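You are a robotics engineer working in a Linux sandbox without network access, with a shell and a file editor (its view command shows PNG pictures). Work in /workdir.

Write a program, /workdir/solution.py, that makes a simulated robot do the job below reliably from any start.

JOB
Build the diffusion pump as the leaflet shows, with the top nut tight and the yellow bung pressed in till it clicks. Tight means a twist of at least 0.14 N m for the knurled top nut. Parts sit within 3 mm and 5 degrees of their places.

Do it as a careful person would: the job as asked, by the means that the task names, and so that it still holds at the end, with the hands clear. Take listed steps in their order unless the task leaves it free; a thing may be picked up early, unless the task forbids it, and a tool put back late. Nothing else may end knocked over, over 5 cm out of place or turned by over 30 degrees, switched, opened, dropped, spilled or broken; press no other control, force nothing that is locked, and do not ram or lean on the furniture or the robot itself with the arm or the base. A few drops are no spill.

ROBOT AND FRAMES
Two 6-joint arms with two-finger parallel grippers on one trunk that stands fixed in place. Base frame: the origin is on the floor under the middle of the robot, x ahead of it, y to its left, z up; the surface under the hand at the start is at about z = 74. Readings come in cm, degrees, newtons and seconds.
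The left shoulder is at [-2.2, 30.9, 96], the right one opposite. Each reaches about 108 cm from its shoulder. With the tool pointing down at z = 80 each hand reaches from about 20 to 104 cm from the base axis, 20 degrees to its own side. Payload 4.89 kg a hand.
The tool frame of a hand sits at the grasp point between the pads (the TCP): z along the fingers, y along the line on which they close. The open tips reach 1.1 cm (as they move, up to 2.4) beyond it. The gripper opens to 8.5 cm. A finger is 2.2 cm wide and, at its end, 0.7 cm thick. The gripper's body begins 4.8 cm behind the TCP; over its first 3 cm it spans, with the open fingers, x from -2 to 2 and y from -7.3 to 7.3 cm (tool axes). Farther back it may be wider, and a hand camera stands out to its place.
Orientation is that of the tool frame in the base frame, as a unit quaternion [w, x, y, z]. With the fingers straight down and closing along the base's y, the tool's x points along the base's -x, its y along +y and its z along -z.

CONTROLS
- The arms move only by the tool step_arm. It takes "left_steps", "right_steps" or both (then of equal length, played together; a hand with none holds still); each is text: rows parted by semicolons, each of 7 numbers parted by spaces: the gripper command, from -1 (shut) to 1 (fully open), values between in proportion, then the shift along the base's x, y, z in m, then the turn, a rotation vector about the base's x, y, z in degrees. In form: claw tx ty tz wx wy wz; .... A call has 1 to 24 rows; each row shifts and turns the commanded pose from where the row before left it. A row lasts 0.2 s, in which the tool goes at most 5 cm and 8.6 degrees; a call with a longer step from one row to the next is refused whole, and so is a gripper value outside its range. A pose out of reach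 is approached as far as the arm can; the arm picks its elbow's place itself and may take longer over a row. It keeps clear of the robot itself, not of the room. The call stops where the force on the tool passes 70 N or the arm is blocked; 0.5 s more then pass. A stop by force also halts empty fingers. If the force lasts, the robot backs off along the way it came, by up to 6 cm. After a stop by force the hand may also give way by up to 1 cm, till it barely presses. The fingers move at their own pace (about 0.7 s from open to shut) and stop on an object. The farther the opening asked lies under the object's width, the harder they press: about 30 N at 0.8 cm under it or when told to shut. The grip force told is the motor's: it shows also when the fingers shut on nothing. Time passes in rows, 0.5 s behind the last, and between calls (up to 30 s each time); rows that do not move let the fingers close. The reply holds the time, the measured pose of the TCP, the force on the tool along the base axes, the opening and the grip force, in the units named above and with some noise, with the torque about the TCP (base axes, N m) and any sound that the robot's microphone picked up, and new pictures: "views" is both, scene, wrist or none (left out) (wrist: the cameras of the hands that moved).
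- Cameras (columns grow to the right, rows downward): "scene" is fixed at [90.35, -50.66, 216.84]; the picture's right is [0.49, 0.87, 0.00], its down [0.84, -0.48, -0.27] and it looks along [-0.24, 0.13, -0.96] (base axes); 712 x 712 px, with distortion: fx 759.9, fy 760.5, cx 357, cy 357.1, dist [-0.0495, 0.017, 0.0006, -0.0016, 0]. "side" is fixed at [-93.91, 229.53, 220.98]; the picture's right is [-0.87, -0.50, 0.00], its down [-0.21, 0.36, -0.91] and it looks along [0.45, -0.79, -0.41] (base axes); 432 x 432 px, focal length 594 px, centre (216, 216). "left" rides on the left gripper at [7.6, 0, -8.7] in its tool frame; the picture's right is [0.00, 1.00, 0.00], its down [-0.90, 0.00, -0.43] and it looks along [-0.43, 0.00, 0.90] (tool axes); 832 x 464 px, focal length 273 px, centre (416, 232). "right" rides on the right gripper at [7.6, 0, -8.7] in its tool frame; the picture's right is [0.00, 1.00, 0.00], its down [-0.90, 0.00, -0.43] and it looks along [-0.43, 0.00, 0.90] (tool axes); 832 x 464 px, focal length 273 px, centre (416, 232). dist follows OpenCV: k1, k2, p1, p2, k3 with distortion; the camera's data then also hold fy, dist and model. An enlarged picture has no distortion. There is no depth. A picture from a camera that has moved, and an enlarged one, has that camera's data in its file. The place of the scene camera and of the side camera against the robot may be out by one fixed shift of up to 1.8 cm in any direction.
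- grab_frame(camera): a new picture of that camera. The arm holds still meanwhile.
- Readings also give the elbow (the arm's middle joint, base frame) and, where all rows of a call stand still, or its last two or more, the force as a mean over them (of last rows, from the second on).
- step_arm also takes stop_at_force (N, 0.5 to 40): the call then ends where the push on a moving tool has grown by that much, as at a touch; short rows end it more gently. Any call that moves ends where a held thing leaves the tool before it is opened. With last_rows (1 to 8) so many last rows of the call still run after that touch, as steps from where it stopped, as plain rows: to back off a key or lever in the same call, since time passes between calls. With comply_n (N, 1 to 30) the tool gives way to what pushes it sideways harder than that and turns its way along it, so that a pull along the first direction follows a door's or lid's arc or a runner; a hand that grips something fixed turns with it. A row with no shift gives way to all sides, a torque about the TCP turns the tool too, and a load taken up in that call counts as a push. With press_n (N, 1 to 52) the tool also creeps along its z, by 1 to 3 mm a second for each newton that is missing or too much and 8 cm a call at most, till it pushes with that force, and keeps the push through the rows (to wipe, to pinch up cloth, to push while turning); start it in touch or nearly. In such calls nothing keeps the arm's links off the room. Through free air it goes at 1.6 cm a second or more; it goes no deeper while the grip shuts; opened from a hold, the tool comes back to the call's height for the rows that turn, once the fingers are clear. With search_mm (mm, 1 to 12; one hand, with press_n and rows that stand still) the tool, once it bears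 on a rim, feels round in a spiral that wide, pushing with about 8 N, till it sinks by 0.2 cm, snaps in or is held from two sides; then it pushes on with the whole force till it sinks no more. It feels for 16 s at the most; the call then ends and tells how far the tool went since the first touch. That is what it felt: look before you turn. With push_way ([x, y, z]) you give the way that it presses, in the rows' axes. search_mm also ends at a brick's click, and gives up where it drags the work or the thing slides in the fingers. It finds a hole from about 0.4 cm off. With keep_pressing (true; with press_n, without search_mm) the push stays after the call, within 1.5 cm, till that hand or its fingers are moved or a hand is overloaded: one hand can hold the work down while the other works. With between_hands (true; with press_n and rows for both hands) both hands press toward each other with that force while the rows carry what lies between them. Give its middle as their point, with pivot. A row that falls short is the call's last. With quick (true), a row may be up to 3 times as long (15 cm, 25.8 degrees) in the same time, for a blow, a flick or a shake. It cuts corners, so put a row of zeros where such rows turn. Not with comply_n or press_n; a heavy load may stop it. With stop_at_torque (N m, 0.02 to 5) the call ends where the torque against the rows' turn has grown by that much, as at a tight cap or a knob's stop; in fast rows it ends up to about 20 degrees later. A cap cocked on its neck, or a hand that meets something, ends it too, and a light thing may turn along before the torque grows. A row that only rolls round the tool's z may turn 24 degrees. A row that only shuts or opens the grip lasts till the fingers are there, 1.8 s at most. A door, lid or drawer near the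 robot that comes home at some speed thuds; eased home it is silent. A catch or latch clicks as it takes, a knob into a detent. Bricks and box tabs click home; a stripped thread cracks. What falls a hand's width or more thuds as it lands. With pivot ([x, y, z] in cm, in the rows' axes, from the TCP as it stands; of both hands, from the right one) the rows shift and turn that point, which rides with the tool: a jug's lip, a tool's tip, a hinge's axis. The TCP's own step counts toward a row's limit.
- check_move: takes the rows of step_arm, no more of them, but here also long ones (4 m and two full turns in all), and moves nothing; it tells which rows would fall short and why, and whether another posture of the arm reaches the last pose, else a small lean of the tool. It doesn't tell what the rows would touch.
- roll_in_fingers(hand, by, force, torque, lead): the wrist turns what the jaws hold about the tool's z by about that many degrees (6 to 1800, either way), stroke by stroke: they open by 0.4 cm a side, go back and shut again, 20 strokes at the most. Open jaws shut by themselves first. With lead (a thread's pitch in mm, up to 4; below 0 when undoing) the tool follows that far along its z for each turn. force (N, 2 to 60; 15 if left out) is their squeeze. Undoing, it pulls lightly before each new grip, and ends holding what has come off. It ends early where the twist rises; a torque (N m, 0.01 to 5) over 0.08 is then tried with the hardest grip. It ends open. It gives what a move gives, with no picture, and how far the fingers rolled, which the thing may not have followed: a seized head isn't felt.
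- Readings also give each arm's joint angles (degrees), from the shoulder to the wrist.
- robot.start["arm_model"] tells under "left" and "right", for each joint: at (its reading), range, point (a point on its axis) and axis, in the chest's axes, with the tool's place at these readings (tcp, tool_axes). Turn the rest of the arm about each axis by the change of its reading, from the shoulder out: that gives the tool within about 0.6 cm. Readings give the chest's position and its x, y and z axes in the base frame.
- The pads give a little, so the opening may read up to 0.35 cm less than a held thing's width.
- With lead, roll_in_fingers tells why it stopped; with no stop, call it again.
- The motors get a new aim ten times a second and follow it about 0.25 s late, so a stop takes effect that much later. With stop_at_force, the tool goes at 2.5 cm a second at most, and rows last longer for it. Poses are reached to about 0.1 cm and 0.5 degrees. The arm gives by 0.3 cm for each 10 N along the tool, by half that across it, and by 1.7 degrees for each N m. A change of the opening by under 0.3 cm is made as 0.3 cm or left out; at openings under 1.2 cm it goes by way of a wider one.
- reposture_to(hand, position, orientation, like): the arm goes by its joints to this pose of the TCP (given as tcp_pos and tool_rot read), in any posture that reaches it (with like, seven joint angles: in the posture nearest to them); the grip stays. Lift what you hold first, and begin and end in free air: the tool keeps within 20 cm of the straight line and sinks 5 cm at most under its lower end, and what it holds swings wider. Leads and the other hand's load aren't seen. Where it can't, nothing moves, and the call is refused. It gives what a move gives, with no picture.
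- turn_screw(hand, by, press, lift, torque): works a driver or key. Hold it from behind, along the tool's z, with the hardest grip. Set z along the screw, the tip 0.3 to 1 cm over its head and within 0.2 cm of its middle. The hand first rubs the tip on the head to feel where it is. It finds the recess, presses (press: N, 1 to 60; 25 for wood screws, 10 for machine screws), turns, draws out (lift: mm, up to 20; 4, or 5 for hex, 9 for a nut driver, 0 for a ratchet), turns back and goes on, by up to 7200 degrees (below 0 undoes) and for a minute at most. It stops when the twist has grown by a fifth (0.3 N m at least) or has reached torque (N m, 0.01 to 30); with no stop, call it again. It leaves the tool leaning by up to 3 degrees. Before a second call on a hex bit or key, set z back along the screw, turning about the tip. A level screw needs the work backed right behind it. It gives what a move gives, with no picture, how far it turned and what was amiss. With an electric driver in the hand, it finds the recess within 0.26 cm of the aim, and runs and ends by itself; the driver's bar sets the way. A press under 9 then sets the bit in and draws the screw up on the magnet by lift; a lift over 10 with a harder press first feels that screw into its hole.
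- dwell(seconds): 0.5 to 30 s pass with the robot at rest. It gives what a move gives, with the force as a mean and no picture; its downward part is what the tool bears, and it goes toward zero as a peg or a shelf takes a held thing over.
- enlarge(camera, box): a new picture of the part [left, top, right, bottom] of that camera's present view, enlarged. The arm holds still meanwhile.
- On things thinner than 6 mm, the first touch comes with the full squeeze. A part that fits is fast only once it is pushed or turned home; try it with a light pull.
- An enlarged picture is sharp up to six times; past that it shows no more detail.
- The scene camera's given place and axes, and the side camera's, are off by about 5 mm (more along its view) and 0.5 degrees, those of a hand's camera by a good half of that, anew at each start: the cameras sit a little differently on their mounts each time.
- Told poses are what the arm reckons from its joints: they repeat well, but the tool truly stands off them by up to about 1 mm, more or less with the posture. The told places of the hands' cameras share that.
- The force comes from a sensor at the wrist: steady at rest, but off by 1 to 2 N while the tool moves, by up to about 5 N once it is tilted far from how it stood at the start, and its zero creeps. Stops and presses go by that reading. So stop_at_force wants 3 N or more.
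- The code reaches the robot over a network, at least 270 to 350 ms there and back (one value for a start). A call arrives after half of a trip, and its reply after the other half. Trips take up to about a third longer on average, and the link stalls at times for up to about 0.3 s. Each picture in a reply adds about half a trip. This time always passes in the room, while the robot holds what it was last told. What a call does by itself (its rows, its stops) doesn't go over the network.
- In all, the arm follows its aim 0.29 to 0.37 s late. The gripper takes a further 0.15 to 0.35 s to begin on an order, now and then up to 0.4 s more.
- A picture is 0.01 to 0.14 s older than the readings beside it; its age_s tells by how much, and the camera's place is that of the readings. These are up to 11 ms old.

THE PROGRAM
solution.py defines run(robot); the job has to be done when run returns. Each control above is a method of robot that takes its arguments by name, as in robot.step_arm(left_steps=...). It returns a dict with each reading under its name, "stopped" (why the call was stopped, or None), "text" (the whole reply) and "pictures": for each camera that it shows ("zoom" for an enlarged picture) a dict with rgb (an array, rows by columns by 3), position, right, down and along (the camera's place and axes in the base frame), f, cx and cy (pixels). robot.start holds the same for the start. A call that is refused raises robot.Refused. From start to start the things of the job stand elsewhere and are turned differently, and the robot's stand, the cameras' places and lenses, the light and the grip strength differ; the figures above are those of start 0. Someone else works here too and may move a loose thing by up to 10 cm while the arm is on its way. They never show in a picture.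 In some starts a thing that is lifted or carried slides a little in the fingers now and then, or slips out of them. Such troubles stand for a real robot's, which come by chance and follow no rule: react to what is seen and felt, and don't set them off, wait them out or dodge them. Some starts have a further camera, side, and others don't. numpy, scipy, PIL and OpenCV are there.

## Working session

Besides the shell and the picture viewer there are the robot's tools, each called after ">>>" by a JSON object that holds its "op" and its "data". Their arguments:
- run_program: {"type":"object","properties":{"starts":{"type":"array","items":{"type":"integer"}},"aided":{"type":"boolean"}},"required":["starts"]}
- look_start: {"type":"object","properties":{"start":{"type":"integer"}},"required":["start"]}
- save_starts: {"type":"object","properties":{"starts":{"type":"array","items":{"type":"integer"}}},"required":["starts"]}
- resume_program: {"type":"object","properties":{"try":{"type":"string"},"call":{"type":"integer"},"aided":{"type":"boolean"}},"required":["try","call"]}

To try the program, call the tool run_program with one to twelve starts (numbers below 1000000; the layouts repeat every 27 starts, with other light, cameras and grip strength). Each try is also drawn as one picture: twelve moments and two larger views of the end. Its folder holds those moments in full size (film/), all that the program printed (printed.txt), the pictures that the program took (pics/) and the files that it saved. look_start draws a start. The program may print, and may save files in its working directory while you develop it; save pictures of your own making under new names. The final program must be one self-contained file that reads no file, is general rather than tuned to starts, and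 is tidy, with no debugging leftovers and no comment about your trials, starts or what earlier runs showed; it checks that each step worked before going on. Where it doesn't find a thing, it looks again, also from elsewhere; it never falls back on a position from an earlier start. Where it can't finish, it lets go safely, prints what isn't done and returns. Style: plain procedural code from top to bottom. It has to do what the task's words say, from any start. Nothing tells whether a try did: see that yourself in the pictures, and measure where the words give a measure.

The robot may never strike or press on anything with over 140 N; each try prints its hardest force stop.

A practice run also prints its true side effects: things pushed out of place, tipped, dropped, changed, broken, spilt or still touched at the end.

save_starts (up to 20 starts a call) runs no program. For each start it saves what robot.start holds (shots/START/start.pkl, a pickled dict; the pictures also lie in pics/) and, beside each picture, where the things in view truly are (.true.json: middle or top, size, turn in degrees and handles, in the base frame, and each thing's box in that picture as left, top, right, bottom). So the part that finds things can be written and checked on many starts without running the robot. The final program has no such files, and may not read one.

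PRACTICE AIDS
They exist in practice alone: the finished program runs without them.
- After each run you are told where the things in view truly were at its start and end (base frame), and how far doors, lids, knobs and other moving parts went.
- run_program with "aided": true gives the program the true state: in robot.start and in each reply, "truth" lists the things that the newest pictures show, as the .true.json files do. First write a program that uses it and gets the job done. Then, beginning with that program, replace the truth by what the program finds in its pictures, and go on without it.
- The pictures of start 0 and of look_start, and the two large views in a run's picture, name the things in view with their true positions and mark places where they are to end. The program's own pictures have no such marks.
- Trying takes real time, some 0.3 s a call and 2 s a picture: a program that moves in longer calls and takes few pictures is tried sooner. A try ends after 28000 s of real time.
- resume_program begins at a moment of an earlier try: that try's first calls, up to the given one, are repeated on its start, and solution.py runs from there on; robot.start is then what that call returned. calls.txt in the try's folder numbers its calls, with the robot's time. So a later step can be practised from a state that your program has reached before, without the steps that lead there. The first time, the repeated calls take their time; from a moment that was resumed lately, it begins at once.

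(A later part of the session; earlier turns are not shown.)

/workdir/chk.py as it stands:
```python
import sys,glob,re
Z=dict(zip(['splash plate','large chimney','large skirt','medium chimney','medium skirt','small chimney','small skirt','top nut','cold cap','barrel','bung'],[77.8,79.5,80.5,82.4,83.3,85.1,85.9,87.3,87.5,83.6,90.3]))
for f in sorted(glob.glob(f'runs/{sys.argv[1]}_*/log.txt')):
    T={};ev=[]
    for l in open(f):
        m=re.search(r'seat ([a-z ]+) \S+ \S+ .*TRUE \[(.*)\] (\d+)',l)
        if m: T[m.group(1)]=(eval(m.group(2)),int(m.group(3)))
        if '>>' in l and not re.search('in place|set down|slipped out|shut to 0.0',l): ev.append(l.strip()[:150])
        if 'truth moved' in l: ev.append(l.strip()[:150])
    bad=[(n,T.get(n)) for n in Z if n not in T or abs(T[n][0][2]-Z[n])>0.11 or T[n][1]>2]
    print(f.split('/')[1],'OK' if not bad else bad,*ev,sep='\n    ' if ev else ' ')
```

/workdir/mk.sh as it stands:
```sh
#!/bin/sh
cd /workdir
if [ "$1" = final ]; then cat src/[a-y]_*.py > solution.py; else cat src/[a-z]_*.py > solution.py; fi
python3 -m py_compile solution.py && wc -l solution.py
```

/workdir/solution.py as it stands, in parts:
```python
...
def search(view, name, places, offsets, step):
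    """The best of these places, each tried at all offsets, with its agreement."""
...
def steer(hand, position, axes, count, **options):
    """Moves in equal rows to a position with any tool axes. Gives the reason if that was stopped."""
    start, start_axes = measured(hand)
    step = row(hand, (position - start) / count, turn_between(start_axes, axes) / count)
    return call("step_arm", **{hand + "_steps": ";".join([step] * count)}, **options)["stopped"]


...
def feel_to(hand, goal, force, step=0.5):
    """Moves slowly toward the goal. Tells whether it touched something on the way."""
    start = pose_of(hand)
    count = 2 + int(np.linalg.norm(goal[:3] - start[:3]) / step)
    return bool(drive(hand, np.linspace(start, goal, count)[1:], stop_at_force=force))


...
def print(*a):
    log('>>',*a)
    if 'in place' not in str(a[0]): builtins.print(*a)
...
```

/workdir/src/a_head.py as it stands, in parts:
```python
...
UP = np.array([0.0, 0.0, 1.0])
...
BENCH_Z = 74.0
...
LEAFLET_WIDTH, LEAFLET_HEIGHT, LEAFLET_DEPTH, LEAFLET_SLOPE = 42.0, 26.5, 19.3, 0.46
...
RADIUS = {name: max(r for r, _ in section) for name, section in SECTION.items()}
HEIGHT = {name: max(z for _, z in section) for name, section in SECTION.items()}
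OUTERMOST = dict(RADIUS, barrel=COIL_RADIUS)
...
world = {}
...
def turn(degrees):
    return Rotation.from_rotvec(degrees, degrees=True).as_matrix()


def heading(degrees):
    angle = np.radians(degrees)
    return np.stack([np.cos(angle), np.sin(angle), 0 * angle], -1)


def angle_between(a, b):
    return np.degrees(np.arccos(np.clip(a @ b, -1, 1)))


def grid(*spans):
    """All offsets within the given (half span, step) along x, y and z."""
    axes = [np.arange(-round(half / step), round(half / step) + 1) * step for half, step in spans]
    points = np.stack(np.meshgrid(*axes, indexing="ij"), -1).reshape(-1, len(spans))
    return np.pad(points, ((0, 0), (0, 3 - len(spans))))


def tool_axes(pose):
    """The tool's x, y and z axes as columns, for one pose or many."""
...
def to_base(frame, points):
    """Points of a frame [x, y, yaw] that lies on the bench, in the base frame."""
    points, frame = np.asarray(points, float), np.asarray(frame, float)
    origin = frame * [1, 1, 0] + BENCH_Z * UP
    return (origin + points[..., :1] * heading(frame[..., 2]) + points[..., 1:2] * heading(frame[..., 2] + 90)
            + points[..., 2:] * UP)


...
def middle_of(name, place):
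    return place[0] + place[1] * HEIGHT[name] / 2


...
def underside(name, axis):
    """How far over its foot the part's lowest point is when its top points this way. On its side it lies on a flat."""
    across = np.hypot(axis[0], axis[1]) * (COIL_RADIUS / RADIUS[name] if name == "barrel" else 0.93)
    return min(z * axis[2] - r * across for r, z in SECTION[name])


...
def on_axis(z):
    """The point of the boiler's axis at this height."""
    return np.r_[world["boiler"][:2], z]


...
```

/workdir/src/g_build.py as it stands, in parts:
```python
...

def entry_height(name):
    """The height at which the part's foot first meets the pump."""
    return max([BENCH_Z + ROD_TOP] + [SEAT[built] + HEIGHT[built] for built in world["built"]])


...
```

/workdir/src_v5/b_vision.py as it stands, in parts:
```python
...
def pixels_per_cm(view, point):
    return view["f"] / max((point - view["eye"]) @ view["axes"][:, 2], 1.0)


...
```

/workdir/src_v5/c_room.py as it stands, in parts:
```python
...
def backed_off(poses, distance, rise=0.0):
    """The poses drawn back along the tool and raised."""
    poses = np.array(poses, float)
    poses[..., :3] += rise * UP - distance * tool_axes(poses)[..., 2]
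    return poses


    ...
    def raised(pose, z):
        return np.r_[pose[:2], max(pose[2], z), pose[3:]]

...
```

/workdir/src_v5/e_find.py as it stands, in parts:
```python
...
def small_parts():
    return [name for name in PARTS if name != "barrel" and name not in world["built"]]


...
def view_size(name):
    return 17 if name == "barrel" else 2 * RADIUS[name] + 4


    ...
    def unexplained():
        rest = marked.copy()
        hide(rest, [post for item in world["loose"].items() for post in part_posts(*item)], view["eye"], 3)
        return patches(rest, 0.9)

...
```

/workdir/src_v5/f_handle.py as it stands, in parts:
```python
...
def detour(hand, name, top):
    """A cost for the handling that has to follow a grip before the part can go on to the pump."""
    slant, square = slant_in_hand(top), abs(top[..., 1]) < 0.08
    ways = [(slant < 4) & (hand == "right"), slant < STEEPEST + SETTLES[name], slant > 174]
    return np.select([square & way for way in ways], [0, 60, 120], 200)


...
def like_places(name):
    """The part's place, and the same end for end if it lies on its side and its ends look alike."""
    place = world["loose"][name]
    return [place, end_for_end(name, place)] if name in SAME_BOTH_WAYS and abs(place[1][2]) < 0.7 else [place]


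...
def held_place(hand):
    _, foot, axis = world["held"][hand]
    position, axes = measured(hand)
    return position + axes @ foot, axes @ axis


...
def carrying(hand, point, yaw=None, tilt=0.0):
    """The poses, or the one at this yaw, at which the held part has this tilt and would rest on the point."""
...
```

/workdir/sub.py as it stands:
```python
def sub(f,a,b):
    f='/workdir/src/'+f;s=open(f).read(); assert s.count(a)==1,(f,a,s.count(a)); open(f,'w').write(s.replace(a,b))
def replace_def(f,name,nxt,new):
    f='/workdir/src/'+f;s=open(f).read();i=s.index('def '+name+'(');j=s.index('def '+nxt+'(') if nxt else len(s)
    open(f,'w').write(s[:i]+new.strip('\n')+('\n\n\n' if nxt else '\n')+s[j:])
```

>>> {"op": "run_program", "data": {"starts": [31007,41113,52219,63331,74447,85553,96661,107777,218881,329993,430001,540127], "aided": true}}

```text
start 31007: the program ran to its end; ended at 747 s after 295 calls; force stops 0; side effects: none; picture: runs/032_start31007/film.png
truly, at the start (base frame, cm): splash plate middle [59.3, -10.6, 74.4], turned 150.0 degrees; large chimney middle [69.5, -10.4, 75.2], turned -140.0 degrees; large jet skirt middle [76.6, -56.8, 74.7], turned 133.0 degrees; medium chimney middle [66.9, -18.2, 75.1], turned 171.0 degrees; medium jet skirt middle [53.9, -56.9, 74.7], turned 176.0 degrees; small chimney middle [55.3, -20.0, 75.0], turned 13.0 degrees; small jet skirt middle [72.2, -16.8, 74.7], turned -45.0 degrees; copper cold cap middle [53.5, -29.6, 74.8], turned 129.0 degrees; pump barrel middle [87.0, -1.7, 80.2], turned -75.0 degrees; knurled top nut middle [67.3, -66.0, 74.6], turned 19.0 degrees; inlet bung middle [67.5, -58.7, 75.2], turned 14.0 degrees
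truly, at the end (base frame, cm): splash plate middle [66.6, -30.9, 77.8], turned 147.0 degrees; large chimney middle [66.6, -30.9, 79.5], turned -150.0 degrees; large jet skirt middle [66.7, -30.9, 80.5], turned 139.0 degrees; medium chimney middle [66.7, -31.0, 82.4], turned 172.0 degrees; medium jet skirt middle [66.6, -31.0, 83.3], turned 175.0 degrees; small chimney middle [66.5, -31.0, 85.1], turned 12.0 degrees; small jet skirt middle [66.7, -31.0, 85.9], turned -45.0 degrees; copper cold cap middle [66.7, -31.0, 87.5], turned 129.0 degrees; pump barrel middle [66.6, -31.0, 83.6], turned -60.0 degrees; knurled top nut middle [66.6, -31.0, 87.3], turned -54.0 degrees; inlet bung middle [66.6, -31.0, 90.3], turned 15.0 degrees
built 11 t 747.1 views 72 real 428

start 41113: the program ran to its end; ended at 891 s after 339 calls; force stops 0; side effects: none; picture: runs/032_start41113/film.png
truly, at the start (base frame, cm): splash plate middle [77.4, -0.4, 74.4], turned -139.0 degrees; large chimney middle [95.1, -8.7, 75.2], turned -9.0 degrees; large jet skirt middle [72.8, -47.6, 74.7], turned 122.0 degrees; medium chimney middle [92.1, -24.7, 75.1], turned -152.0 degrees; medium jet skirt middle [83.1, -51.3, 74.7], turned -118.0 degrees; small chimney middle [87.4, -8.4, 75.0], turned -58.0 degrees; small jet skirt middle [76.6, -28.4, 74.7], turned 30.0 degrees; copper cold cap middle [95.2, -57.5, 74.8], turned 46.0 degrees; pump barrel middle [76.5, -17.1, 80.2], turned 88.0 degrees; knurled top nut middle [68.4, -54.9, 74.6], turned -49.0 degrees; inlet bung middle [70.8, -36.6, 75.2], turned -50.0 degrees; cap middle [26.7, -69.5, 92.7], turned -171.0 degrees; lab bottle middle [26.7, -69.5, 86.6], turned -171.0 degrees
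truly, at the end (base frame, cm): splash plate middle [86.6, -36.0, 77.8], turned -137.0 degrees; large chimney middle [86.6, -36.0, 79.5], turned 72.0 degrees; large jet skirt middle [86.6, -36.0, 80.5], turned 122.0 degrees; medium chimney middle [86.6, -36.0, 82.4], turned -151.0 degrees; medium jet skirt middle [86.6, -35.9, 83.3], turned -133.0 degrees; small chimney middle [86.6, -36.0, 85.1], turned -59.0 degrees; small jet skirt middle [86.6, -35.9, 85.9], turned 51.0 degrees; copper cold cap middle [86.6, -36.0, 87.5], turned 16.0 degrees; pump barrel middle [86.6, -36.0, 83.6], turned 87.0 degrees; knurled top nut middle [86.6, -36.0, 87.3], turned -70.0 degrees; inlet bung middle [86.6, -36.0, 90.3], turned -50.0 degrees; cap middle [26.7, -69.5, 92.7], turned -171.0 degrees
built 11 t 890.8 views 81 real 511

start 52219: the program ran to its end; ended at 764 s after 302 calls; force stops 0; side effects: none; picture: runs/032_start52219/film.png
truly, at the start (base frame, cm): splash plate middle [77.9, -2.3, 74.4], turned 65.0 degrees; large chimney middle [50.8, -27.1, 75.2], turned 12.0 degrees; large jet skirt middle [63.7, -45.9, 74.7], turned -16.0 degrees; medium chimney middle [68.3, -6.7, 75.1], turned 163.0 degrees; medium jet skirt middle [79.7, -48.8, 74.7], turned -47.0 degrees; small chimney middle [62.6, -2.9, 75.0], turned 103.0 degrees; small jet skirt middle [65.5, -54.1, 74.7], turned -63.0 degrees; copper cold cap middle [81.2, -69.4, 74.8], turned -46.0 degrees; pump barrel middle [67.5, -17.6, 80.2], turned -167.0 degrees; knurled top nut middle [52.9, -45.1, 74.6], turned 170.0 degrees; inlet bung middle [80.7, -37.6, 75.2], turned 142.0 degrees; cap middle [11.7, -64.5, 92.7], turned -171.0 degrees; lab bottle middle [11.7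, -64.5, 86.6], turned -171.0 degrees
truly, at the end (base frame, cm): splash plate middle [71.6, -31.0, 77.8], turned 66.0 degrees; large chimney middle [71.6, -30.9, 79.5], turned 9.0 degrees; large jet skirt middle [71.6, -31.0, 80.5], turned -14.0 degrees; medium chimney middle [71.6, -31.0, 82.4], turned 141.0 degrees; medium jet skirt middle [71.7, -31.0, 83.3], turned -47.0 degrees; small chimney middle [71.6, -30.9, 85.1], turned 105.0 degrees; small jet skirt middle [71.6, -31.0, 85.9], turned -63.0 degrees; copper cold cap middle [71.7, -31.0, 87.5], turned -46.0 degrees; pump barrel middle [71.6, -30.9, 83.6], turned -169.0 degrees; knurled top nut middle [71.6, -31.0, 87.3], turned 131.0 degrees; inlet bung middle [71.6, -30.9, 90.3], turned 123.0 degrees
bung: the bung slipped out of the fingers
built 11 t 764.2 views 75 real 444

start 63331: the program ran to its end; ended at 1028 s after 411 calls; force stops 0; side effects: none; picture: runs/032_start63331/film.png
truly, at the start (base frame, cm): splash plate middle [91.8, -2.3, 74.4], turned -15.0 degrees; large chimney middle [70.1, -5.4, 75.2], turned 137.0 degrees; large jet skirt middle [72.9, -22.9, 74.7], turned 69.0 degrees; medium chimney middle [79.9, -20.2, 75.1], turned 34.0 degrees; medium jet skirt middle [78.4, -51.3, 74.7], turned -91.0 degrees; small chimney middle [101.0, 0.5, 75.0], turned 130.0 degrees; small jet skirt middle [84.2, -44.8, 74.7], turned -112.0 degrees; copper cold cap middle [88.2, -55.7, 74.8], turned 44.0 degrees; pump barrel middle [91.3, -11.8, 80.2], turned 67.0 degrees; knurled top nut middle [81.7, -57.8, 74.6], turned 32.0 degrees; inlet bung middle [66.9, -33.6, 75.2], turned -158.0 degrees
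truly, at the end (base frame, cm): splash plate middle [86.6, -31.0, 77.8], turned -11.0 degrees; large chimney middle [86.6, -31.0, 79.5], turned 144.0 degrees; large jet skirt middle [86.7, -31.0, 80.5], turned 68.0 degrees; medium chimney middle [86.6, -31.0, 82.4], turned 35.0 degrees; medium jet skirt middle [86.6, -31.0, 83.3], turned -82.0 degrees; small chimney middle [86.6, -31.1, 85.1], turned 144.0 degrees; small jet skirt middle [86.6, -31.0, 85.9], turned -150.0 degrees; copper cold cap middle [86.6, -31.0, 87.5], turned 111.0 degrees; pump barrel middle [86.7, -31.0, 83.6], turned 52.0 degrees; knurled top nut middle [86.6, -31.0, 87.3], turned 99.0 degrees; inlet bung middle [86.7, -31.0, 90.3], turned -158.0 degrees; cap middle [26.7, -64.5, 92.7], turned -171.0 degrees; lab bottle middle [26.7, -64.5, 86.6], turned -171.0 degrees
large skirt: the fingers shut to 0.0 cm, which is not its width
built 11 t 1028.1 views 97 real 579

start 74447: the program ran to its end; ended at 1017 s after 420 calls; force stops 0; side effects: none; picture: runs/032_start74447/film.png
truly, at the start (base frame, cm): splash plate middle [89.0, 6.2, 74.4], turned -78.0 degrees; large chimney middle [67.1, 1.1, 75.2], turned -54.0 degrees; large jet skirt middle [75.5, -42.9, 74.7], turned -13.0 degrees; medium chimney middle [80.5, -5.2, 75.1], turned -98.0 degrees; medium jet skirt middle [74.9, -70.8, 74.7], turned -25.0 degrees; small chimney middle [93.7, -19.0, 75.0], turned 47.0 degrees; small jet skirt middle [75.5, -17.9, 74.7], turned 111.0 degrees; copper cold cap middle [89.3, -52.0, 74.8], turned 77.0 degrees; pump barrel middle [82.8, -16.8, 80.2], turned -179.0 degrees; knurled top nut middle [104.2, -56.4, 74.6], turned 32.0 degrees; inlet bung middle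 [93.9, -69.2, 75.2], turned -81.0 degrees; cap middle [26.7, -64.5, 92.7], turned -171.0 degrees; lab bottle middle [26.7, -64.5, 86.6], turned -171.0 degrees
truly, at the end (base frame, cm): splash plate middle [86.6, -31.0, 77.8], turned -132.0 degrees; large chimney middle [86.6, -31.0, 79.5], turned -55.0 degrees; large jet skirt middle [86.6, -31.0, 80.5], turned -17.0 degrees; medium chimney middle [86.6, -30.9, 82.4], turned -98.0 degrees; medium jet skirt middle [86.6, -30.9, 83.3], turned 57.0 degrees; small jet skirt middle [86.6, -31.0, 85.9], turned 119.0 degrees; copper cold cap middle [86.6, -31.0, 87.5], turned 153.0 degrees; pump barrel middle [86.6, -31.0, 83.6], turned -179.0 degrees; inlet bung middle [86.6, -31.0, 90.3], turned -81.0 degrees; cap middle [26.7, -64.5, 92.7], turned -171.0 degrees; lab bottle middle [26.7, -64.5, 86.6], turned -171.0 degrees
built 11 t 1016.9 views 96 real 586

start 85553: the program ran to its end; ended at 806 s after 304 calls; force stops 0; side effects: none; picture: runs/032_start85553/film.png
truly, at the start (base frame, cm): splash plate middle [50.7, -27.8, 74.4], turned -36.0 degrees; large chimney middle [57.9, -38.1, 75.2], turned 117.0 degrees; large jet skirt middle [83.0, -74.0, 74.7], turned -139.0 degrees; medium chimney middle [86.4, -15.8, 75.1], turned 110.0 degrees; medium jet skirt middle [68.4, -62.6, 74.7], turned 89.0 degrees; small chimney middle [83.7, -36.1, 75.0], turned 148.0 degrees; small jet skirt middle [76.5, -61.8, 74.7], turned 84.0 degrees; copper cold cap middle [75.7, -55.8, 74.8], turned 174.0 degrees; pump barrel middle [80.4, 1.8, 80.2], turned -71.0 degrees; knurled top nut middle [65.8, -37.8, 74.6], turned -110.0 degrees; inlet bung middle [73.5, -73.0, 75.2], turned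 5.0 degrees; cap middle [16.7, -74.5, 92.7], turned -171.0 degrees; lab bottle middle [16.7, -74.5, 86.6], turned -171.0 degrees
truly, at the end (base frame, cm): splash plate middle [76.6, -41.0, 77.8], turned -37.0 degrees; large chimney middle [76.6, -40.9, 79.5], turned 110.0 degrees; large jet skirt middle [76.6, -41.0, 80.5], turned -135.0 degrees; medium chimney middle [76.7, -41.0, 82.4], turned 109.0 degrees; medium jet skirt middle [76.6, -40.9, 83.3], turned 75.0 degrees; small chimney middle [76.6, -41.0, 85.1], turned 145.0 degrees; small jet skirt middle [76.6, -40.9, 85.9], turned 121.0 degrees; copper cold cap middle [76.6, -41.0, 87.5], turned 129.0 degrees; pump barrel middle [76.6, -41.0, 83.6], turned -71.0 degrees; knurled top nut middle [76.6, -41.0, 87.3], turned -142.0 degrees; inlet bung middle [76.6, -41.0, 90.3], turned 6.0 degrees
medium skirt: the medium skirt slipped out of the fingers
small chimney: the small chimney slipped out of the fingers
built 11 t 805.6 views 77 real 453

start 96661: the program ran to its end; ended at 767 s after 286 calls; force stops 0; side effects: none; picture: runs/032_start96661/film.png
truly, at the start (base frame, cm): splash plate middle [77.9, -2.3, 74.4], turned 65.0 degrees; large chimney middle [50.8, -27.1, 75.2], turned 12.0 degrees; large jet skirt middle [63.7, -45.9, 74.7], turned -16.0 degrees; medium chimney middle [68.3, -6.7, 75.1], turned 163.0 degrees; medium jet skirt middle [79.7, -48.8, 74.7], turned -47.0 degrees; small chimney middle [62.6, -2.9, 75.0], turned 103.0 degrees; small jet skirt middle [65.5, -54.1, 74.7], turned -63.0 degrees; copper cold cap middle [81.2, -69.4, 74.8], turned -46.0 degrees; pump barrel middle [67.5, -17.6, 80.2], turned -167.0 degrees; knurled top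 nut middle [52.9, -45.1, 74.6], turned 170.0 degrees; inlet bung middle [80.7, -37.6, 75.2], turned 142.0 degrees
truly, at the end (base frame, cm): splash plate middle [71.6, -31.0, 77.8], turned 69.0 degrees; large chimney middle [71.6, -31.0, 79.5], turned 9.0 degrees; large jet skirt middle [71.6, -31.0, 80.5], turned -14.0 degrees; medium chimney middle [71.6, -30.9, 82.4], turned 134.0 degrees; medium jet skirt middle [71.6, -31.0, 83.3], turned -47.0 degrees; small chimney middle [71.6, -30.9, 85.1], turned 104.0 degrees; small jet skirt middle [71.6, -31.0, 85.9], turned -64.0 degrees; copper cold cap middle [71.7, -31.0, 87.5], turned -47.0 degrees; pump barrel middle [71.7, -31.0, 83.6], turned -166.0 degrees; knurled top nut middle [71.6, -31.0, 87.3], turned 129.0 degrees; inlet bung middle [71.7, -31.0, 90.3], turned 135.0 degrees
built 11 t 766.6 views 70 real 428

start 107777: the program ran to its end; ended at 910 s after 356 calls; force stops 0; side effects: none; picture: runs/032_start107777/film.png
truly, at the start (base frame, cm): splash plate middle [59.0, -19.0, 74.4], turned -132.0 degrees; large chimney middle [59.0, -1.3, 75.2], turned 143.0 degrees; large jet skirt middle [57.1, -46.4, 74.7], turned 2.0 degrees; medium chimney middle [77.0, -32.9, 75.1], turned 110.0 degrees; medium jet skirt middle [57.3, -30.4, 74.7], turned -87.0 degrees; small chimney middle [75.6, -0.2, 75.0], turned -9.0 degrees; small jet skirt middle [54.9, -64.4, 74.7], turned -130.0 degrees; copper cold cap middle [76.3, -41.6, 74.8], turned -29.0 degrees; pump barrel middle [71.0, -10.2, 80.2], turned -70.0 degrees; knurled top nut middle [90.8, -60.3, 74.6], turned -30.0 degrees; inlet bung middle [66.5, -69.4, 75.2], turned -79.0 degrees; cap middle [6.7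, -64.5, 92.7], turned -171.0 degrees
truly, at the end (base frame, cm): splash plate middle [66.6, -31.0, 77.8], turned -142.0 degrees; large chimney middle [66.7, -31.0, 79.5], turned 144.0 degrees; large jet skirt middle [66.6, -31.0, 80.5], turned 3.0 degrees; medium jet skirt middle [66.6, -31.0, 83.3], turned -87.0 degrees; small chimney middle [66.7, -30.9, 85.1], turned -17.0 degrees; small jet skirt middle [66.6, -31.0, 85.9], turned -102.0 degrees; copper cold cap middle [66.6, -31.0, 87.5], turned -29.0 degrees; pump barrel middle [66.6, -30.9, 83.6], turned -70.0 degrees; knurled top nut middle [66.6, -31.0, 87.3], turned -10.0 degrees; inlet bung middle [66.6, -30.9, 90.3], turned -80.0 degrees
large chimney: the large chimney slipped out of the fingers
large chimney: the large chimney slipped out of the fingers
medium chimney: the medium chimney slipped out of the fingers
built 11 t 910.2 views 87 real 516

start 218881: the program ran to its end; ended at 880 s after 352 calls; force stops 0; side effects: none; picture: runs/032_start218881/film.png
truly, at the start (base frame, cm): splash plate middle [77.4, -0.4, 74.4], turned -139.0 degrees; large chimney middle [95.1, -8.7, 75.2], turned -9.0 degrees; large jet skirt middle [72.8, -47.6, 74.7], turned 122.0 degrees; medium chimney middle [92.1, -24.7, 75.1], turned -152.0 degrees; medium jet skirt middle [83.1, -51.3, 74.7], turned -118.0 degrees; small chimney middle [87.4, -8.4, 75.0], turned -58.0 degrees; small jet skirt middle [76.6, -28.4, 74.7], turned 30.0 degrees; copper cold cap middle [95.2, -57.5, 74.8], turned 46.0 degrees; pump barrel middle [76.5, -17.1, 80.2], turned 88.0 degrees; knurled top nut middle [68.4, -54.9, 74.6], turned -49.0 degrees; inlet bung middle [70.8, -36.6, 75.2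], turned -50.0 degrees; cap middle [26.7, -69.5, 92.7], turned -171.0 degrees; lab bottle middle [26.7, -69.5, 86.6], turned -171.0 degrees
truly, at the end (base frame, cm): splash plate middle [86.6, -36.0, 77.8], turned -134.0 degrees; large chimney middle [86.6, -36.0, 79.5], turned 70.0 degrees; large jet skirt middle [86.6, -36.0, 80.5], turned 122.0 degrees; medium chimney middle [86.6, -35.9, 82.4], turned -152.0 degrees; medium jet skirt middle [86.7, -35.9, 83.3], turned -133.0 degrees; small chimney middle [86.6, -35.9, 85.1], turned -58.0 degrees; small jet skirt middle [86.6, -36.0, 85.9], turned -21.0 degrees; copper cold cap middle [86.6, -36.0, 87.5], turned 16.0 degrees; pump barrel middle [86.6, -36.0, 83.6], turned 88.0 degrees; knurled top nut middle [86.6, -36.0, 87.3], turned -73.0 degrees; inlet bung middle [86.6, -36.0, 90.3], turned -50.0 degrees; cap middle [26.7, -69.5, 92.7], turned -171.0 degrees
small skirt: the small skirt slipped out of the fingers
built 11 t 880.0 views 85 real 493

start 329993: the program ran to its end; ended at 822 s after 319 calls; force stops 0; side effects: none; picture: runs/032_start329993/film.png
truly, at the start (base frame, cm): splash plate middle [88.6, -3.2, 74.4], turned 15.0 degrees; large chimney middle [80.0, -22.8, 75.2], turned 94.0 degrees; large jet skirt middle [49.2, -26.4, 74.7], turned -175.0 degrees; medium chimney middle [79.0, -2.9, 75.1], turned -122.0 degrees; medium jet skirt middle [59.1, -42.4, 74.7], turned -37.0 degrees; small chimney middle [82.4, -9.7, 75.0], turned 6.0 degrees; small jet skirt middle [62.6, -28.9, 74.7], turned -109.0 degrees; copper cold cap middle [75.5, -51.8, 74.8], turned 160.0 degrees; pump barrel middle [59.2, -6.5, 80.2], turned -110.0 degrees; knurled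 top nut middle [54.9, -31.3, 74.6], turned 145.0 degrees; inlet bung middle [69.4, -44.6, 75.2], turned 80.0 degrees
truly, at the end (base frame, cm): splash plate middle [71.6, -31.0, 77.8], turned 10.0 degrees; large chimney middle [71.6, -30.9, 79.5], turned 96.0 degrees; large jet skirt middle [71.6, -31.0, 80.5], turned -179.0 degrees; medium chimney middle [71.6, -30.9, 82.4], turned -122.0 degrees; medium jet skirt middle [71.6, -31.0, 83.3], turned -37.0 degrees; small chimney middle [71.6, -31.0, 85.1], turned 5.0 degrees; small jet skirt middle [71.7, -31.0, 85.9], turned -109.0 degrees; copper cold cap middle [71.6, -30.9, 87.5], turned 162.0 degrees; pump barrel middle [71.6, -30.9, 83.6], turned -109.0 degrees; knurled top nut middle [71.6, -31.0, 87.3], turned 103.0 degrees; inlet bung middle [71.6, -30.9, 90.3], turned 42.0 degrees
cold cap: the fingers shut to 0.0 cm, which is not its width
built 11 t 821.4 views 81 real 458

start 430001: the program ran to its end; ended at 807 s after 302 calls; force stops 0; side effects: none; picture: runs/032_start430001/film.png
truly, at the start (base frame, cm): splash plate middle [88.6, -3.2, 74.4], turned 15.0 degrees; large chimney middle [80.0, -22.8, 75.2], turned 94.0 degrees; large jet skirt middle [49.2, -26.4, 74.7], turned -175.0 degrees; medium chimney middle [79.0, -2.9, 75.1], turned -122.0 degrees; medium jet skirt middle [59.1, -42.4, 74.7], turned -37.0 degrees; small chimney middle [82.4, -9.7, 75.0], turned 6.0 degrees; small jet skirt middle [62.6, -28.9, 74.7], turned -109.0 degrees; copper cold cap middle [75.5, -51.8, 74.8], turned 160.0 degrees; pump barrel middle [59.2, -6.5, 80.2], turned -110.0 degrees; knurled top nut middle [54.9, -31.3, 74.6], turned 145.0 degrees; inlet bung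 middle [69.4, -44.6, 75.2], turned 80.0 degrees
truly, at the end (base frame, cm): splash plate middle [71.6, -30.9, 77.8], turned 14.0 degrees; large chimney middle [71.7, -31.0, 79.5], turned 98.0 degrees; large jet skirt middle [71.6, -31.0, 80.5], turned -175.0 degrees; medium chimney middle [71.7, -31.0, 82.4], turned -122.0 degrees; medium jet skirt middle [71.6, -30.9, 83.3], turned -37.0 degrees; small chimney middle [71.7, -31.0, 85.1], turned 5.0 degrees; small jet skirt middle [71.6, -31.0, 85.9], turned -109.0 degrees; copper cold cap middle [71.6, -31.0, 87.5], turned 159.0 degrees; pump barrel middle [71.7, -31.0, 83.6], turned -109.0 degrees; knurled top nut middle [71.6, -31.0, 87.3], turned 102.0 degrees; inlet bung middle [71.7, -31.0, 90.3], turned 43.0 degrees
built 11 t 806.9 views 76 real 443

start 540127: the program ran to its end; ended at 887 s after 351 calls; force stops 0; side effects: none; picture: runs/032_start540127/film.png
truly, at the start (base frame, cm): splash plate middle [77.4, -0.4, 74.4], turned -139.0 degrees; large chimney middle [95.1, -8.7, 75.2], turned -9.0 degrees; large jet skirt middle [72.8, -47.6, 74.7], turned 122.0 degrees; medium chimney middle [92.1, -24.7, 75.1], turned -152.0 degrees; medium jet skirt middle [83.1, -51.3, 74.7], turned -118.0 degrees; small chimney middle [87.4, -8.4, 75.0], turned -58.0 degrees; small jet skirt middle [76.6, -28.4, 74.7], turned 30.0 degrees; copper cold cap middle [95.2, -57.5, 74.8], turned 46.0 degrees; pump barrel middle [76.5, -17.1, 80.2], turned 88.0 degrees; knurled top nut middle [68.4, -54.9, 74.6], turned -49.0 degrees; inlet bung middle [70.8, -36.6, 75.2], turned -50.0 degrees; cap middle [26.7, -69.5, 92.7], turned -171.0 degrees; lab bottle middle [26.7,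 -69.5, 86.6], turned -171.0 degrees
truly, at the end (base frame, cm): splash plate middle [86.6, -36.0, 77.8], turned -134.0 degrees; large chimney middle [86.6, -35.9, 79.5], turned 71.0 degrees; large jet skirt middle [86.6, -36.0, 80.5], turned 122.0 degrees; medium chimney middle [86.6, -36.0, 82.4], turned -151.0 degrees; medium jet skirt middle [86.6, -36.0, 83.3], turned -125.0 degrees; small chimney middle [86.6, -35.9, 85.1], turned -58.0 degrees; small jet skirt middle [86.6, -36.0, 85.9], turned 52.0 degrees; copper cold cap middle [86.6, -36.0, 87.5], turned 38.0 degrees; pump barrel middle [86.6, -36.0, 83.6], turned 88.0 degrees; knurled top nut middle [86.6, -36.0, 87.3], turned -87.0 degrees; inlet bung middle [86.6, -36.0, 90.3], turned -50.0 degrees; cap middle [26.7, -69.5, 92.7], turned -171.0 degrees
top nut: the top nut slipped out of the fingers
built 11 t 886.3 views 83 real 484
```

```bash
cd /workdir; python3 chk.py 032; ./mk.sh final; cp -r src src_v6; python3 - <<'EOF'
import ast,re
s=open('solution.py').read();t=ast.parse(s)
names=[n.id for n in ast.walk(t) if isinstance(n,ast.Name) and isinstance(n.ctx,ast.Load)]
for n in t.body:
    if isinstance(n,ast.FunctionDef) and n.name not in names and n.name!='run': print('unused def',n.name)
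    if isinstance(n,ast.Assign):
        for x in ast.walk(n.targets[0]):
            if isinstance(x,ast.Name) and x.id not in names: print('unused const',x.id)
for f in ast.walk(t):
    if isinstance(f,ast.FunctionDef):
        loads={n.id for n in ast.walk(f) if isinstance(n,ast.Name) and isinstance(n.ctx,ast.Load)}
        for n in ast.walk(f):
            if isinstance(n,ast.Name) and isinstance(n.ctx,ast.Store) and n.id not in loads and n.id!='_': print('unused local',f.name,n.id)
        for a in f.args.args:
            if a.arg not in loads: print('unused arg',f.name,a.arg)
print(max(map(len,s.split('\n'))),sum(len(l)>130 for l in s.split('\n')))
print([l for l in s.split('\n') if re.search(r'open\(|truth|debug|trial|pickle|import ',l)])
EOF
grep -n "^# \|  # " solution.py | cut -c1-170
```

```text
032_start107777 OK
032_start218881 OK
032_start31007 OK
032_start329993 OK
032_start41113 OK
032_start430001 OK
032_start52219 OK
032_start540127 OK
032_start63331 OK
032_start74447 OK
032_start85553 OK
032_start96661 OK
1771 solution.py
unused arg entry_height name
142 9
['import cv2', 'import numpy as np', 'from scipy.optimize import least_squares', 'from scipy.spatial.transform import Rotation']
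19:# The work cell, measured from the bench's near right corner.
27:# The boiler: heights over the bench, how far its side port stands from the rod, and its plate.
30:# The barrel's coil: its radius, and the heights between which it is wound.
32:# How far a chimney's side holes are under its top, and how deep a skirt is hollowed.
48:# Cross sections as (radius, height), counterclockwise.
69:# The leaflet's steps: the part, the height of its foot over the bench when it is in place,
70:# the width at which it is gripped, the height over its foot that the finger tips go down to,
71:# and the tilts at which it can lie after a fall.
92:# By how much, at least, red outweighs blue on the parts that are not grey.
98:# By how much its outline makes a small part that is seen from close by seem nearer than it is.
102:# Each arm's upright axis, the side to which its wrist stands off, and where it waits.
108:# How far the hand stands off before a grip, lifts a part, pushes one out of a corner, and keeps from furniture.
110:# The parts that are no wider than a finger, so that two hands can hold them only end by end.
112:# The hand's greatest lean at the bench, and how far from upright a part may be let go there and still settle on its foot.
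116:# The yaws and distances from which the bench is searched, one after the other.
119:# The share of a part's outline that has to lie on edges of the picture, and how much more if its colour seems wrong.
218:# ---------------------------------------------------------------- pictures and outlines
529:# ---------------------------------------------------------------- room for the arm
703:# ---------------------------------------------------------------- moving
830:# ---------------------------------------------------------------- finding things
1205:# ---------------------------------------------------------------- picking up and setting down
1540:# ---------------------------------------------------------------- building
```

```bash
cd /workdir; sed -i 's/entry_height(name)/entry_height()/g' src/g_build.py; python3 - <<'EOF'
from sub import *
sub('g_build.py','''"""The height at which the part's foot first meets the pump."""''','''"""The height at which the next part's foot first meets the pump."""''')
EOF
grep -n "entry_height" src/*.py | cut -c1-160; ./mk.sh final; awk 'length>130' solution.py | cut -c1-150; md5sum solution.py; cp solution.py final_v2.py
```

```text
src/g_build.py:5:def entry_height():
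src/g_build.py:15:        return entry_height() - 0.1
src/g_build.py:22:    poses = np.stack([carrying("right", on_axis(z)) for z in np.linspace(lowest_foot(name), entry_height() + 3, 6)])
src/g_build.py:31:    entry, lowest = entry_height(), lowest_foot(name)
src/g_build.py:42:    entry = entry_height()
src/g_build.py:100:        glide("right", np.r_[pose[:2], max(entry_height(), SEAT[name] + HEIGHT[name]) + 6.5, pose[3:]], 0.6)
1771 solution.py
    "bung": [(0, 0), (2.42, 0), (2.58, 0.1), (2.58, 0.72), (2.9, 0.72), (2.9, 0.95), (1.1, 1.0), (1.1, 2.2), (0.9, 2.4), (0, 2.4)],
    for hand, leans, least in (("right", (0,), 0), ("right", (15, 30, 45, -15, -30, -45), 60), ("left", (0, 15, 30, 45, -15, -30, -45), 150)):
                cost = costs[chosen] + narrow + 50 * np.maximum(1.3 - room, 0) + np.select([room < -0.1, room < 0.15], [np.inf, 200], 0)
        _, hand, pose, gap, planned = min(((*choose_grip(name, place), place) for place in like_places(name)), key=lambda grip: grip[0])
    moved = abs((slid[0] - steady[0]) @ axes[:, 2]) > 0.12 or angle_between(slid[1], steady[1]) > (0.7 if name == "barrel" else 2.5)
    poses[..., :3] -= tool_axes(poses) @ (foot + top * HEIGHT[name] / 2) + (underside(name, axis) - axis[2] * HEIGHT[name] / 2) * UP
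        if steer(taker, backed_off(grip, 3)[:3], crossed, 16, stop_at_force=5) or steer(taker, grip[:3], crossed, 12, stop_at_force=5):
    """The direction and first pose of the best push, with shut fingers, that takes the part into the open; None if none is free."""
                cost = np.where(room > 0.05, 50 * np.maximum(0.8 - room, 0) + abs(poses[:, 4]) / 4 + abs(poses[:, 3]) / 20, np.inf)
8c9e2ab1cbea367d1680387bed22cf91  solution.py
```

```bash
cd /workdir; grep -n '.\{121,\}' src/[a-y]_*.py | sed 's/^src\///'
```

```text
a_head.py:60:    "bung": [(0, 0), (2.42, 0), (2.58, 0.1), (2.58, 0.72), (2.9, 0.72), (2.9, 0.95), (1.1, 1.0), (1.1, 2.2), (0.9, 2.4), (0, 2.4)],
a_head.py:112:# The hand's greatest lean at the bench, and how far from upright a part may be let go there and still settle on its foot.
b_vision.py:221:    _, place = search(view, name, [place], grid((1.3 * step, fine), (1.3 * step, fine), (min(rise, 2 * step), 2 * fine)), fine)
b_vision.py:240:    ring = heading(np.arange(-58, 59, 4.0)) @ [facing, np.cross(axis, facing), axis] * (RADIUS[name] + OUTERMOST[name]) / 2
c_room.py:29:    """What is no obstacle when a part at this point is looked at or gripped: itself, and the pump if it is on its axis."""
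c_room.py:96:    links = [(ARM_AXIS[hand] + 13.8 * aside, elbow + 13.8 * aside, 5.6, 10), (elbow + aside, elbow + 13.8 * aside, 6.2, 3),
c_room.py:154:        routes += [[start, raised(start, z), raised(goal, z), goal], [start, raised(start, z), over, raised(goal, z), goal]]
c_room.py:161:        routes.append([start, start + chance.uniform() * (goal - start) + np.r_[chance.uniform(-10, 10, 3), 0, 0], goal])
e_find.py:23:    """The frame in which the borders (start, end, brighter side) lie on edges, and the share of their length that does."""
e_find.py:85:        side = [(0, 0), (LEAFLET_DEPTH, 0), (LEAFLET_SLOPE * LEAFLET_HEIGHT, LEAFLET_HEIGHT), (LEAFLET_DEPTH, LEAFLET_HEIGHT / 2)]
e_find.py:88:        blocks.append(to_base(world["boiler"], grid((1, 1), (1, 1), (1, 1)) * [PLATE_X + 0.3, PLATE_Y + 0.3, PLATE_TOP]))
e_find.py:248:    return recognise(hand, middle_of(name, place), [name] if name == "barrel" else small_parts(), view_size(name)) == name
e_find.py:263:        if np.linalg.norm(middle_of(other, other_place) - middle_of(name, place)) < 0.6 * (RADIUS[name] + RADIUS[other]):
e_find.py:269:    """Brings the list of loose parts up to date with what the hand's camera sees. Gives the spots that stay unexplained."""
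e_find.py:324:    ground = ground_level(np.r_[point[:2], 0] + grid((0.2 * reach, 0.2), (0.2 * reach, 0.2)), [name]).reshape(2 * reach + 1, -1)
e_find.py:329:        scores = np.array([agreement(view, name, (np.r_[point[:2], BENCH_Z + 1], axis), feet - np.r_[point[:2], BENCH_Z + 1],
f_handle.py:14:    pads = np.select([abs(top[:, 1]) > 0.7, to_hand_over], [HEIGHT[name] / 2, HEIGHT[name] / 2 - 0.85], TIP_LEVEL[name] + 0.7)
f_handle.py:46:    for hand, leans, least in (("right", (0,), 0), ("right", (15, 30, 45, -15, -30, -45), 60), ("left", (0, 15, 30, 45, -15, -30, -45), 150)):
f_handle.py:52:        costs = detour(hand, name, top) + 90 * (hand == "left") + 150 * blind + abs(poses[:, 4]) / 2 + abs(poses[:, 3]) / 10
f_handle.py:53:        costs += sum(40 * (abs(poses[:, 3] - yaw) < 25) for *tried, yaw in world["failed grips"] if tried == [name, hand])
f_handle.py:58:                cost = costs[chosen] + narrow + 50 * np.maximum(1.3 - room, 0) + np.select([room < -0.1, room < 0.15], [np.inf, 200], 0)
f_handle.py:73:        _, hand, pose, gap, planned = min(((*choose_grip(name, place), place) for place in like_places(name)), key=lambda grip: grip[0])
f_handle.py:102:    tops = [turn(yaw * UP) @ place[1] @ axes for yaw in ((0, 90) if perched(name, place) and name != "barrel" else (0,))]
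f_handle.py:166:    tilts = [turn(angle * axes[:, 1]) for angle in (np.arange(-84, 85, 3) if name == "barrel" else np.arange(-36, 37, 6))]
f_handle.py:173:    moved = abs((slid[0] - steady[0]) @ axes[:, 2]) > 0.12 or angle_between(slid[1], steady[1]) > (0.7 if name == "barrel" else 2.5)
f_handle.py:193:    poses[..., :3] -= tool_axes(poses) @ (foot + top * HEIGHT[name] / 2) + (underside(name, axis) - axis[2] * HEIGHT[name] / 2) * UP
f_handle.py:276:        if steer(taker, backed_off(grip, 3)[:3], crossed, 16, stop_at_force=5) or steer(taker, grip[:3], crossed, 12, stop_at_force=5):
f_handle.py:290:    """The direction and first pose of the best push, with shut fingers, that takes the part into the open; None if none is free."""
f_handle.py:310:                               *clearance("right", poses + np.pad(track, ((0, 0), (0, 0), (0, 2))), 0, without=[name])], 0)
f_handle.py:311:                cost = np.where(room > 0.05, 50 * np.maximum(0.8 - room, 0) + abs(poses[:, 4]) / 4 + abs(poses[:, 3]) / 20, np.inf)
f_handle.py:313:                cost += sum(40 for *tried, old in world["failed grips"] if tried == [name, "push"] and heading(old) @ way > 0.9)
g_build.py:11:    """How low the hand takes the part's foot: to its seat, its thread or its catch, unless the palm would meet the rod."""
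g_build.py:30:    """Feels its way down the pump's axis, slowly where the part enters and where it seats. Gives how far short it stopped."""
g_build.py:35:        if z < held_place("right")[0][2] - 0.05 and feel_to("right", carrying("right", on_axis(z) + shift, yaw), force, step):
```

```bash
cd /workdir; python3 - <<'EOF'
from sub import *
def br(f,before,after,ind):
    sub(f,before+' '+after,before+'\n'+' '*ind+after)
br('a_head.py','(2.9, 0.72), (2.9, 0.95),','(1.1, 1.0), (1.1, 2.2)',13)
sub('a_head.py',"# The hand's greatest lean at the bench, and how far from upright a part may be let go there and still settle on its foot.","# The hand's greatest lean at the bench, and the tilt from which a part that is let go there settles on its foot.")
br('b_vision.py','_, place = search(view, name, [place],','grid((1.3 * step, fine)',22)
sub('b_vision.py','''    ring = heading(np.arange(-58, 59, 4.0)) @ [facing, np.cross(axis, facing), axis] * (RADIUS[name] + OUTERMOST[name]) / 2''','''    ring = (heading(np.arange(-58, 59, 4.0)) @ [facing, np.cross(axis, facing), axis]
            * (RADIUS[name] + OUTERMOST[name]) / 2)''')
sub('c_room.py','''"""What is no obstacle when a part at this point is looked at or gripped: itself, and the pump if it is on its axis."""''','''"""What is no obstacle to seeing or gripping a part at this point: itself, and the pump if it is on its axis."""''')
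br('c_room.py','elbow + 13.8 * aside, 5.6, 10),','(elbow + aside,',13)
br('c_room.py','routes += [[start, raised(start, z), raised(goal, z), goal],','[start, raised(start, z), over',19)
br('c_room.py','routes.append([start, start + chance.uniform() * (goal - start) + np.r_[chance.uniform(-10, 10, 3), 0, 0],','goal])',23)
sub('e_find.py','''"""The frame in which the borders (start, end, brighter side) lie on edges, and the share of their length that does."""''','''"""The frame in which the borders (start, end, brighter side) lie on edges, and the share of them that does."""''')
br('e_find.py','(LEAFLET_SLOPE * LEAFLET_HEIGHT, LEAFLET_HEIGHT),','(LEAFLET_DEPTH, LEAFLET_HEIGHT / 2)]',16)
br('e_find.py','blocks.append(to_base(world["boiler"],','grid((1, 1)',30)
br('e_find.py','[name] if name == "barrel" else small_parts(),','view_size(name)) == name',21)
sub('e_find.py','''        if np.linalg.norm(middle_of(other, other_place) - middle_of(name, place)) < 0.6 * (RADIUS[name] + RADIUS[other]):''','''        if (np.linalg.norm(middle_of(other, other_place) - middle_of(name, place))
                < 0.6 * (RADIUS[name] + RADIUS[other])):''')
sub('e_find.py','''"""Brings the list of loose parts up to date with what the hand's camera sees. Gives the spots that stay unexplained."""''','''"""Brings the loose parts up to date with what the hand's camera sees. Gives the spots that stay unexplained."""''')
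br('e_find.py','grid((0.2 * reach, 0.2), (0.2 * reach, 0.2)),','[name]).reshape',26)
sub('e_find.py','''(np.r_[point[:2], BENCH_Z + 1], axis), feet - np.r_[point[:2], BENCH_Z + 1],
                                     0.3 * pixels_per_cm(view, point)) for view in views])''','''(np.r_[point[:2], BENCH_Z + 1], axis),
                                     feet - np.r_[point[:2], BENCH_Z + 1], 0.3 * pixels_per_cm(view, point))
                           for view in views])''')
br('f_handle.py','[HEIGHT[name] / 2, HEIGHT[name] / 2 - 0.85],','TIP_LEVEL[name] + 0.7)',21)
br('f_handle.py','("right", (15, 30, 45, -15, -30, -45), 60),','("left", (0, 15',31)
sub('f_handle.py','''costs = detour(hand, name, top) + 90 * (hand == "left") + 150 * blind + abs(poses[:, 4]) / 2 + abs(poses[:, 3]) / 10''','''costs = (detour(hand, name, top) + 90 * (hand == "left") + 150 * blind
                 + abs(poses[:, 4]) / 2 + abs(poses[:, 3]) / 10)''')
br('f_handle.py','costs += sum(40 * (abs(poses[:, 3] - yaw) < 25)','for *tried, yaw',21)
sub('f_handle.py','''cost = costs[chosen] + narrow + 50 * np.maximum(1.3 - room, 0) + np.select([room < -0.1, room < 0.15], [np.inf, 200], 0)''','''cost = (costs[chosen] + narrow + 50 * np.maximum(1.3 - room, 0)
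                        + np.select([room < -0.1, room < 0.15], [np.inf, 200], 0))''')
br('f_handle.py','for place in like_places(name)),','key=lambda grip: grip[0])',42)
br('f_handle.py','tops = [turn(yaw * UP) @ place[1] @ axes','for yaw in ((0, 90)',12)
br('f_handle.py','tilts = [turn(angle * axes[:, 1])','for angle in (np.arange(-84',13)
sub('f_handle.py','''moved = abs((slid[0] - steady[0]) @ axes[:, 2]) > 0.12 or angle_between(slid[1], steady[1]) > (0.7 if name == "barrel" else 2.5)''','''moved = (abs((slid[0] - steady[0]) @ axes[:, 2]) > 0.12
             or angle_between(slid[1], steady[1]) > (0.7 if name == "barrel" else 2.5))''')
sub('f_handle.py','''-= tool_axes(poses) @ (foot + top * HEIGHT[name] / 2) + (underside(name, axis) - axis[2] * HEIGHT[name] / 2) * UP''','''-= (tool_axes(poses) @ (foot + top * HEIGHT[name] / 2)
                       + (underside(name, axis) - axis[2] * HEIGHT[name] / 2) * UP)''')
sub('f_handle.py','''if steer(taker, backed_off(grip, 3)[:3], crossed, 16, stop_at_force=5) or steer(taker, grip[:3], crossed, 12, stop_at_force=5):''','''if (steer(taker, backed_off(grip, 3)[:3], crossed, 16, stop_at_force=5)
                or steer(taker, grip[:3], crossed, 12, stop_at_force=5)):''')
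sub('f_handle.py','''"""The direction and first pose of the best push, with shut fingers, that takes the part into the open; None if none is free."""''','''"""The direction and first pose of the best free push, with shut fingers, that takes the part into the open."""''')
br('f_handle.py','np.pad(track, ((0, 0), (0, 0), (0, 2))), 0,','without=[name])], 0)',42)
sub('f_handle.py','''cost = np.where(room > 0.05, 50 * np.maximum(0.8 - room, 0) + abs(poses[:, 4]) / 4 + abs(poses[:, 3]) / 20, np.inf)''','''cost = np.where(room > 0.05,
                                50 * np.maximum(0.8 - room, 0) + abs(poses[:, 4]) / 4 + abs(poses[:, 3]) / 20, np.inf)''')
br('f_handle.py','cost += sum(40 for *tried, old in world["failed grips"]','if tried == [name, "push"]',28)
sub('g_build.py','''"""How low the hand takes the part's foot: to its seat, its thread or its catch, unless the palm would meet the rod."""''','''"""How low the hand takes the part's foot: to its seat, thread or catch, unless the palm would meet the rod."""''')
sub('g_build.py','''"""Feels its way down the pump's axis, slowly where the part enters and where it seats. Gives how far short it stopped."""''','''"""Feels down the pump's axis, slowly where the part enters and where it seats. Gives how far short it stopped."""''')
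sub('g_build.py','''if z < held_place("right")[0][2] - 0.05 and feel_to("right", carrying("right", on_axis(z) + shift, yaw), force, step):''','''if (z < held_place("right")[0][2] - 0.05
                and feel_to("right", carrying("right", on_axis(z) + shift, yaw), force, step)):''')
EOF
./mk.sh final; python3 - <<'EOF'
import ast
def d(p):
    t=ast.parse(open(p).read())
    for n in ast.walk(t):
        if isinstance(n,(ast.FunctionDef,ast.Module)) and ast.get_docstring(n): n.body=n.body[1:]
    return ast.dump(t)
print('same code:',d('/workdir/solution.py')==d('/workdir/final_v2.py'), max(len(l.rstrip('\n')) for l in open('/workdir/solution.py')))
EOF
cp solution.py final_v2.py; rm -rf src_v6; cp -r src src_v6; md5sum solution.py; tail -32 solution.py
```

```text
1798 solution.py
same code: True 120
2710baaf81903d109b88bce62f35b1fa  solution.py
            set_gap(hand, gap_of(hand) + 2.4)
            glide(hand, pose, 0.6)


def withdraw():
    """Puts down whatever is held and takes both hands away from the bench."""
    for hand in OTHER:
        if world["held"][hand]:
            let_go(hand)
    for hand in OTHER:
        travel(hand, REST[hand])


def run(robot):
    world.update({"robot": robot, "reply": robot.start, "built": [], "loose": {}, "last seen": {}, "failed grips": [],
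                  "held": dict.fromkeys(OTHER), "claw": dict.fromkeys(OTHER, 1.0),
                  "mount": dict.fromkeys(OTHER, np.zeros(6)), "margin": MARGIN})
    try:
        learn_cell()
        for yaw, distance in LOOKS:
            survey(PARTS, yaw, distance)
        for name in PARTS:
            fit_part(name)
            world["built"].append(name)
            print(f"{name}: in place")
    except (Trouble, robot.Refused) as trouble:
        print(f"Stopped: {trouble}. Not done: {', '.join(name for name in PARTS if name not in world['built'])}.")
    try:
        if "bench" in world:
            withdraw()
    except (Trouble, robot.Refused) as trouble:
        print(f"The hands could not be withdrawn: {trouble}.")
```

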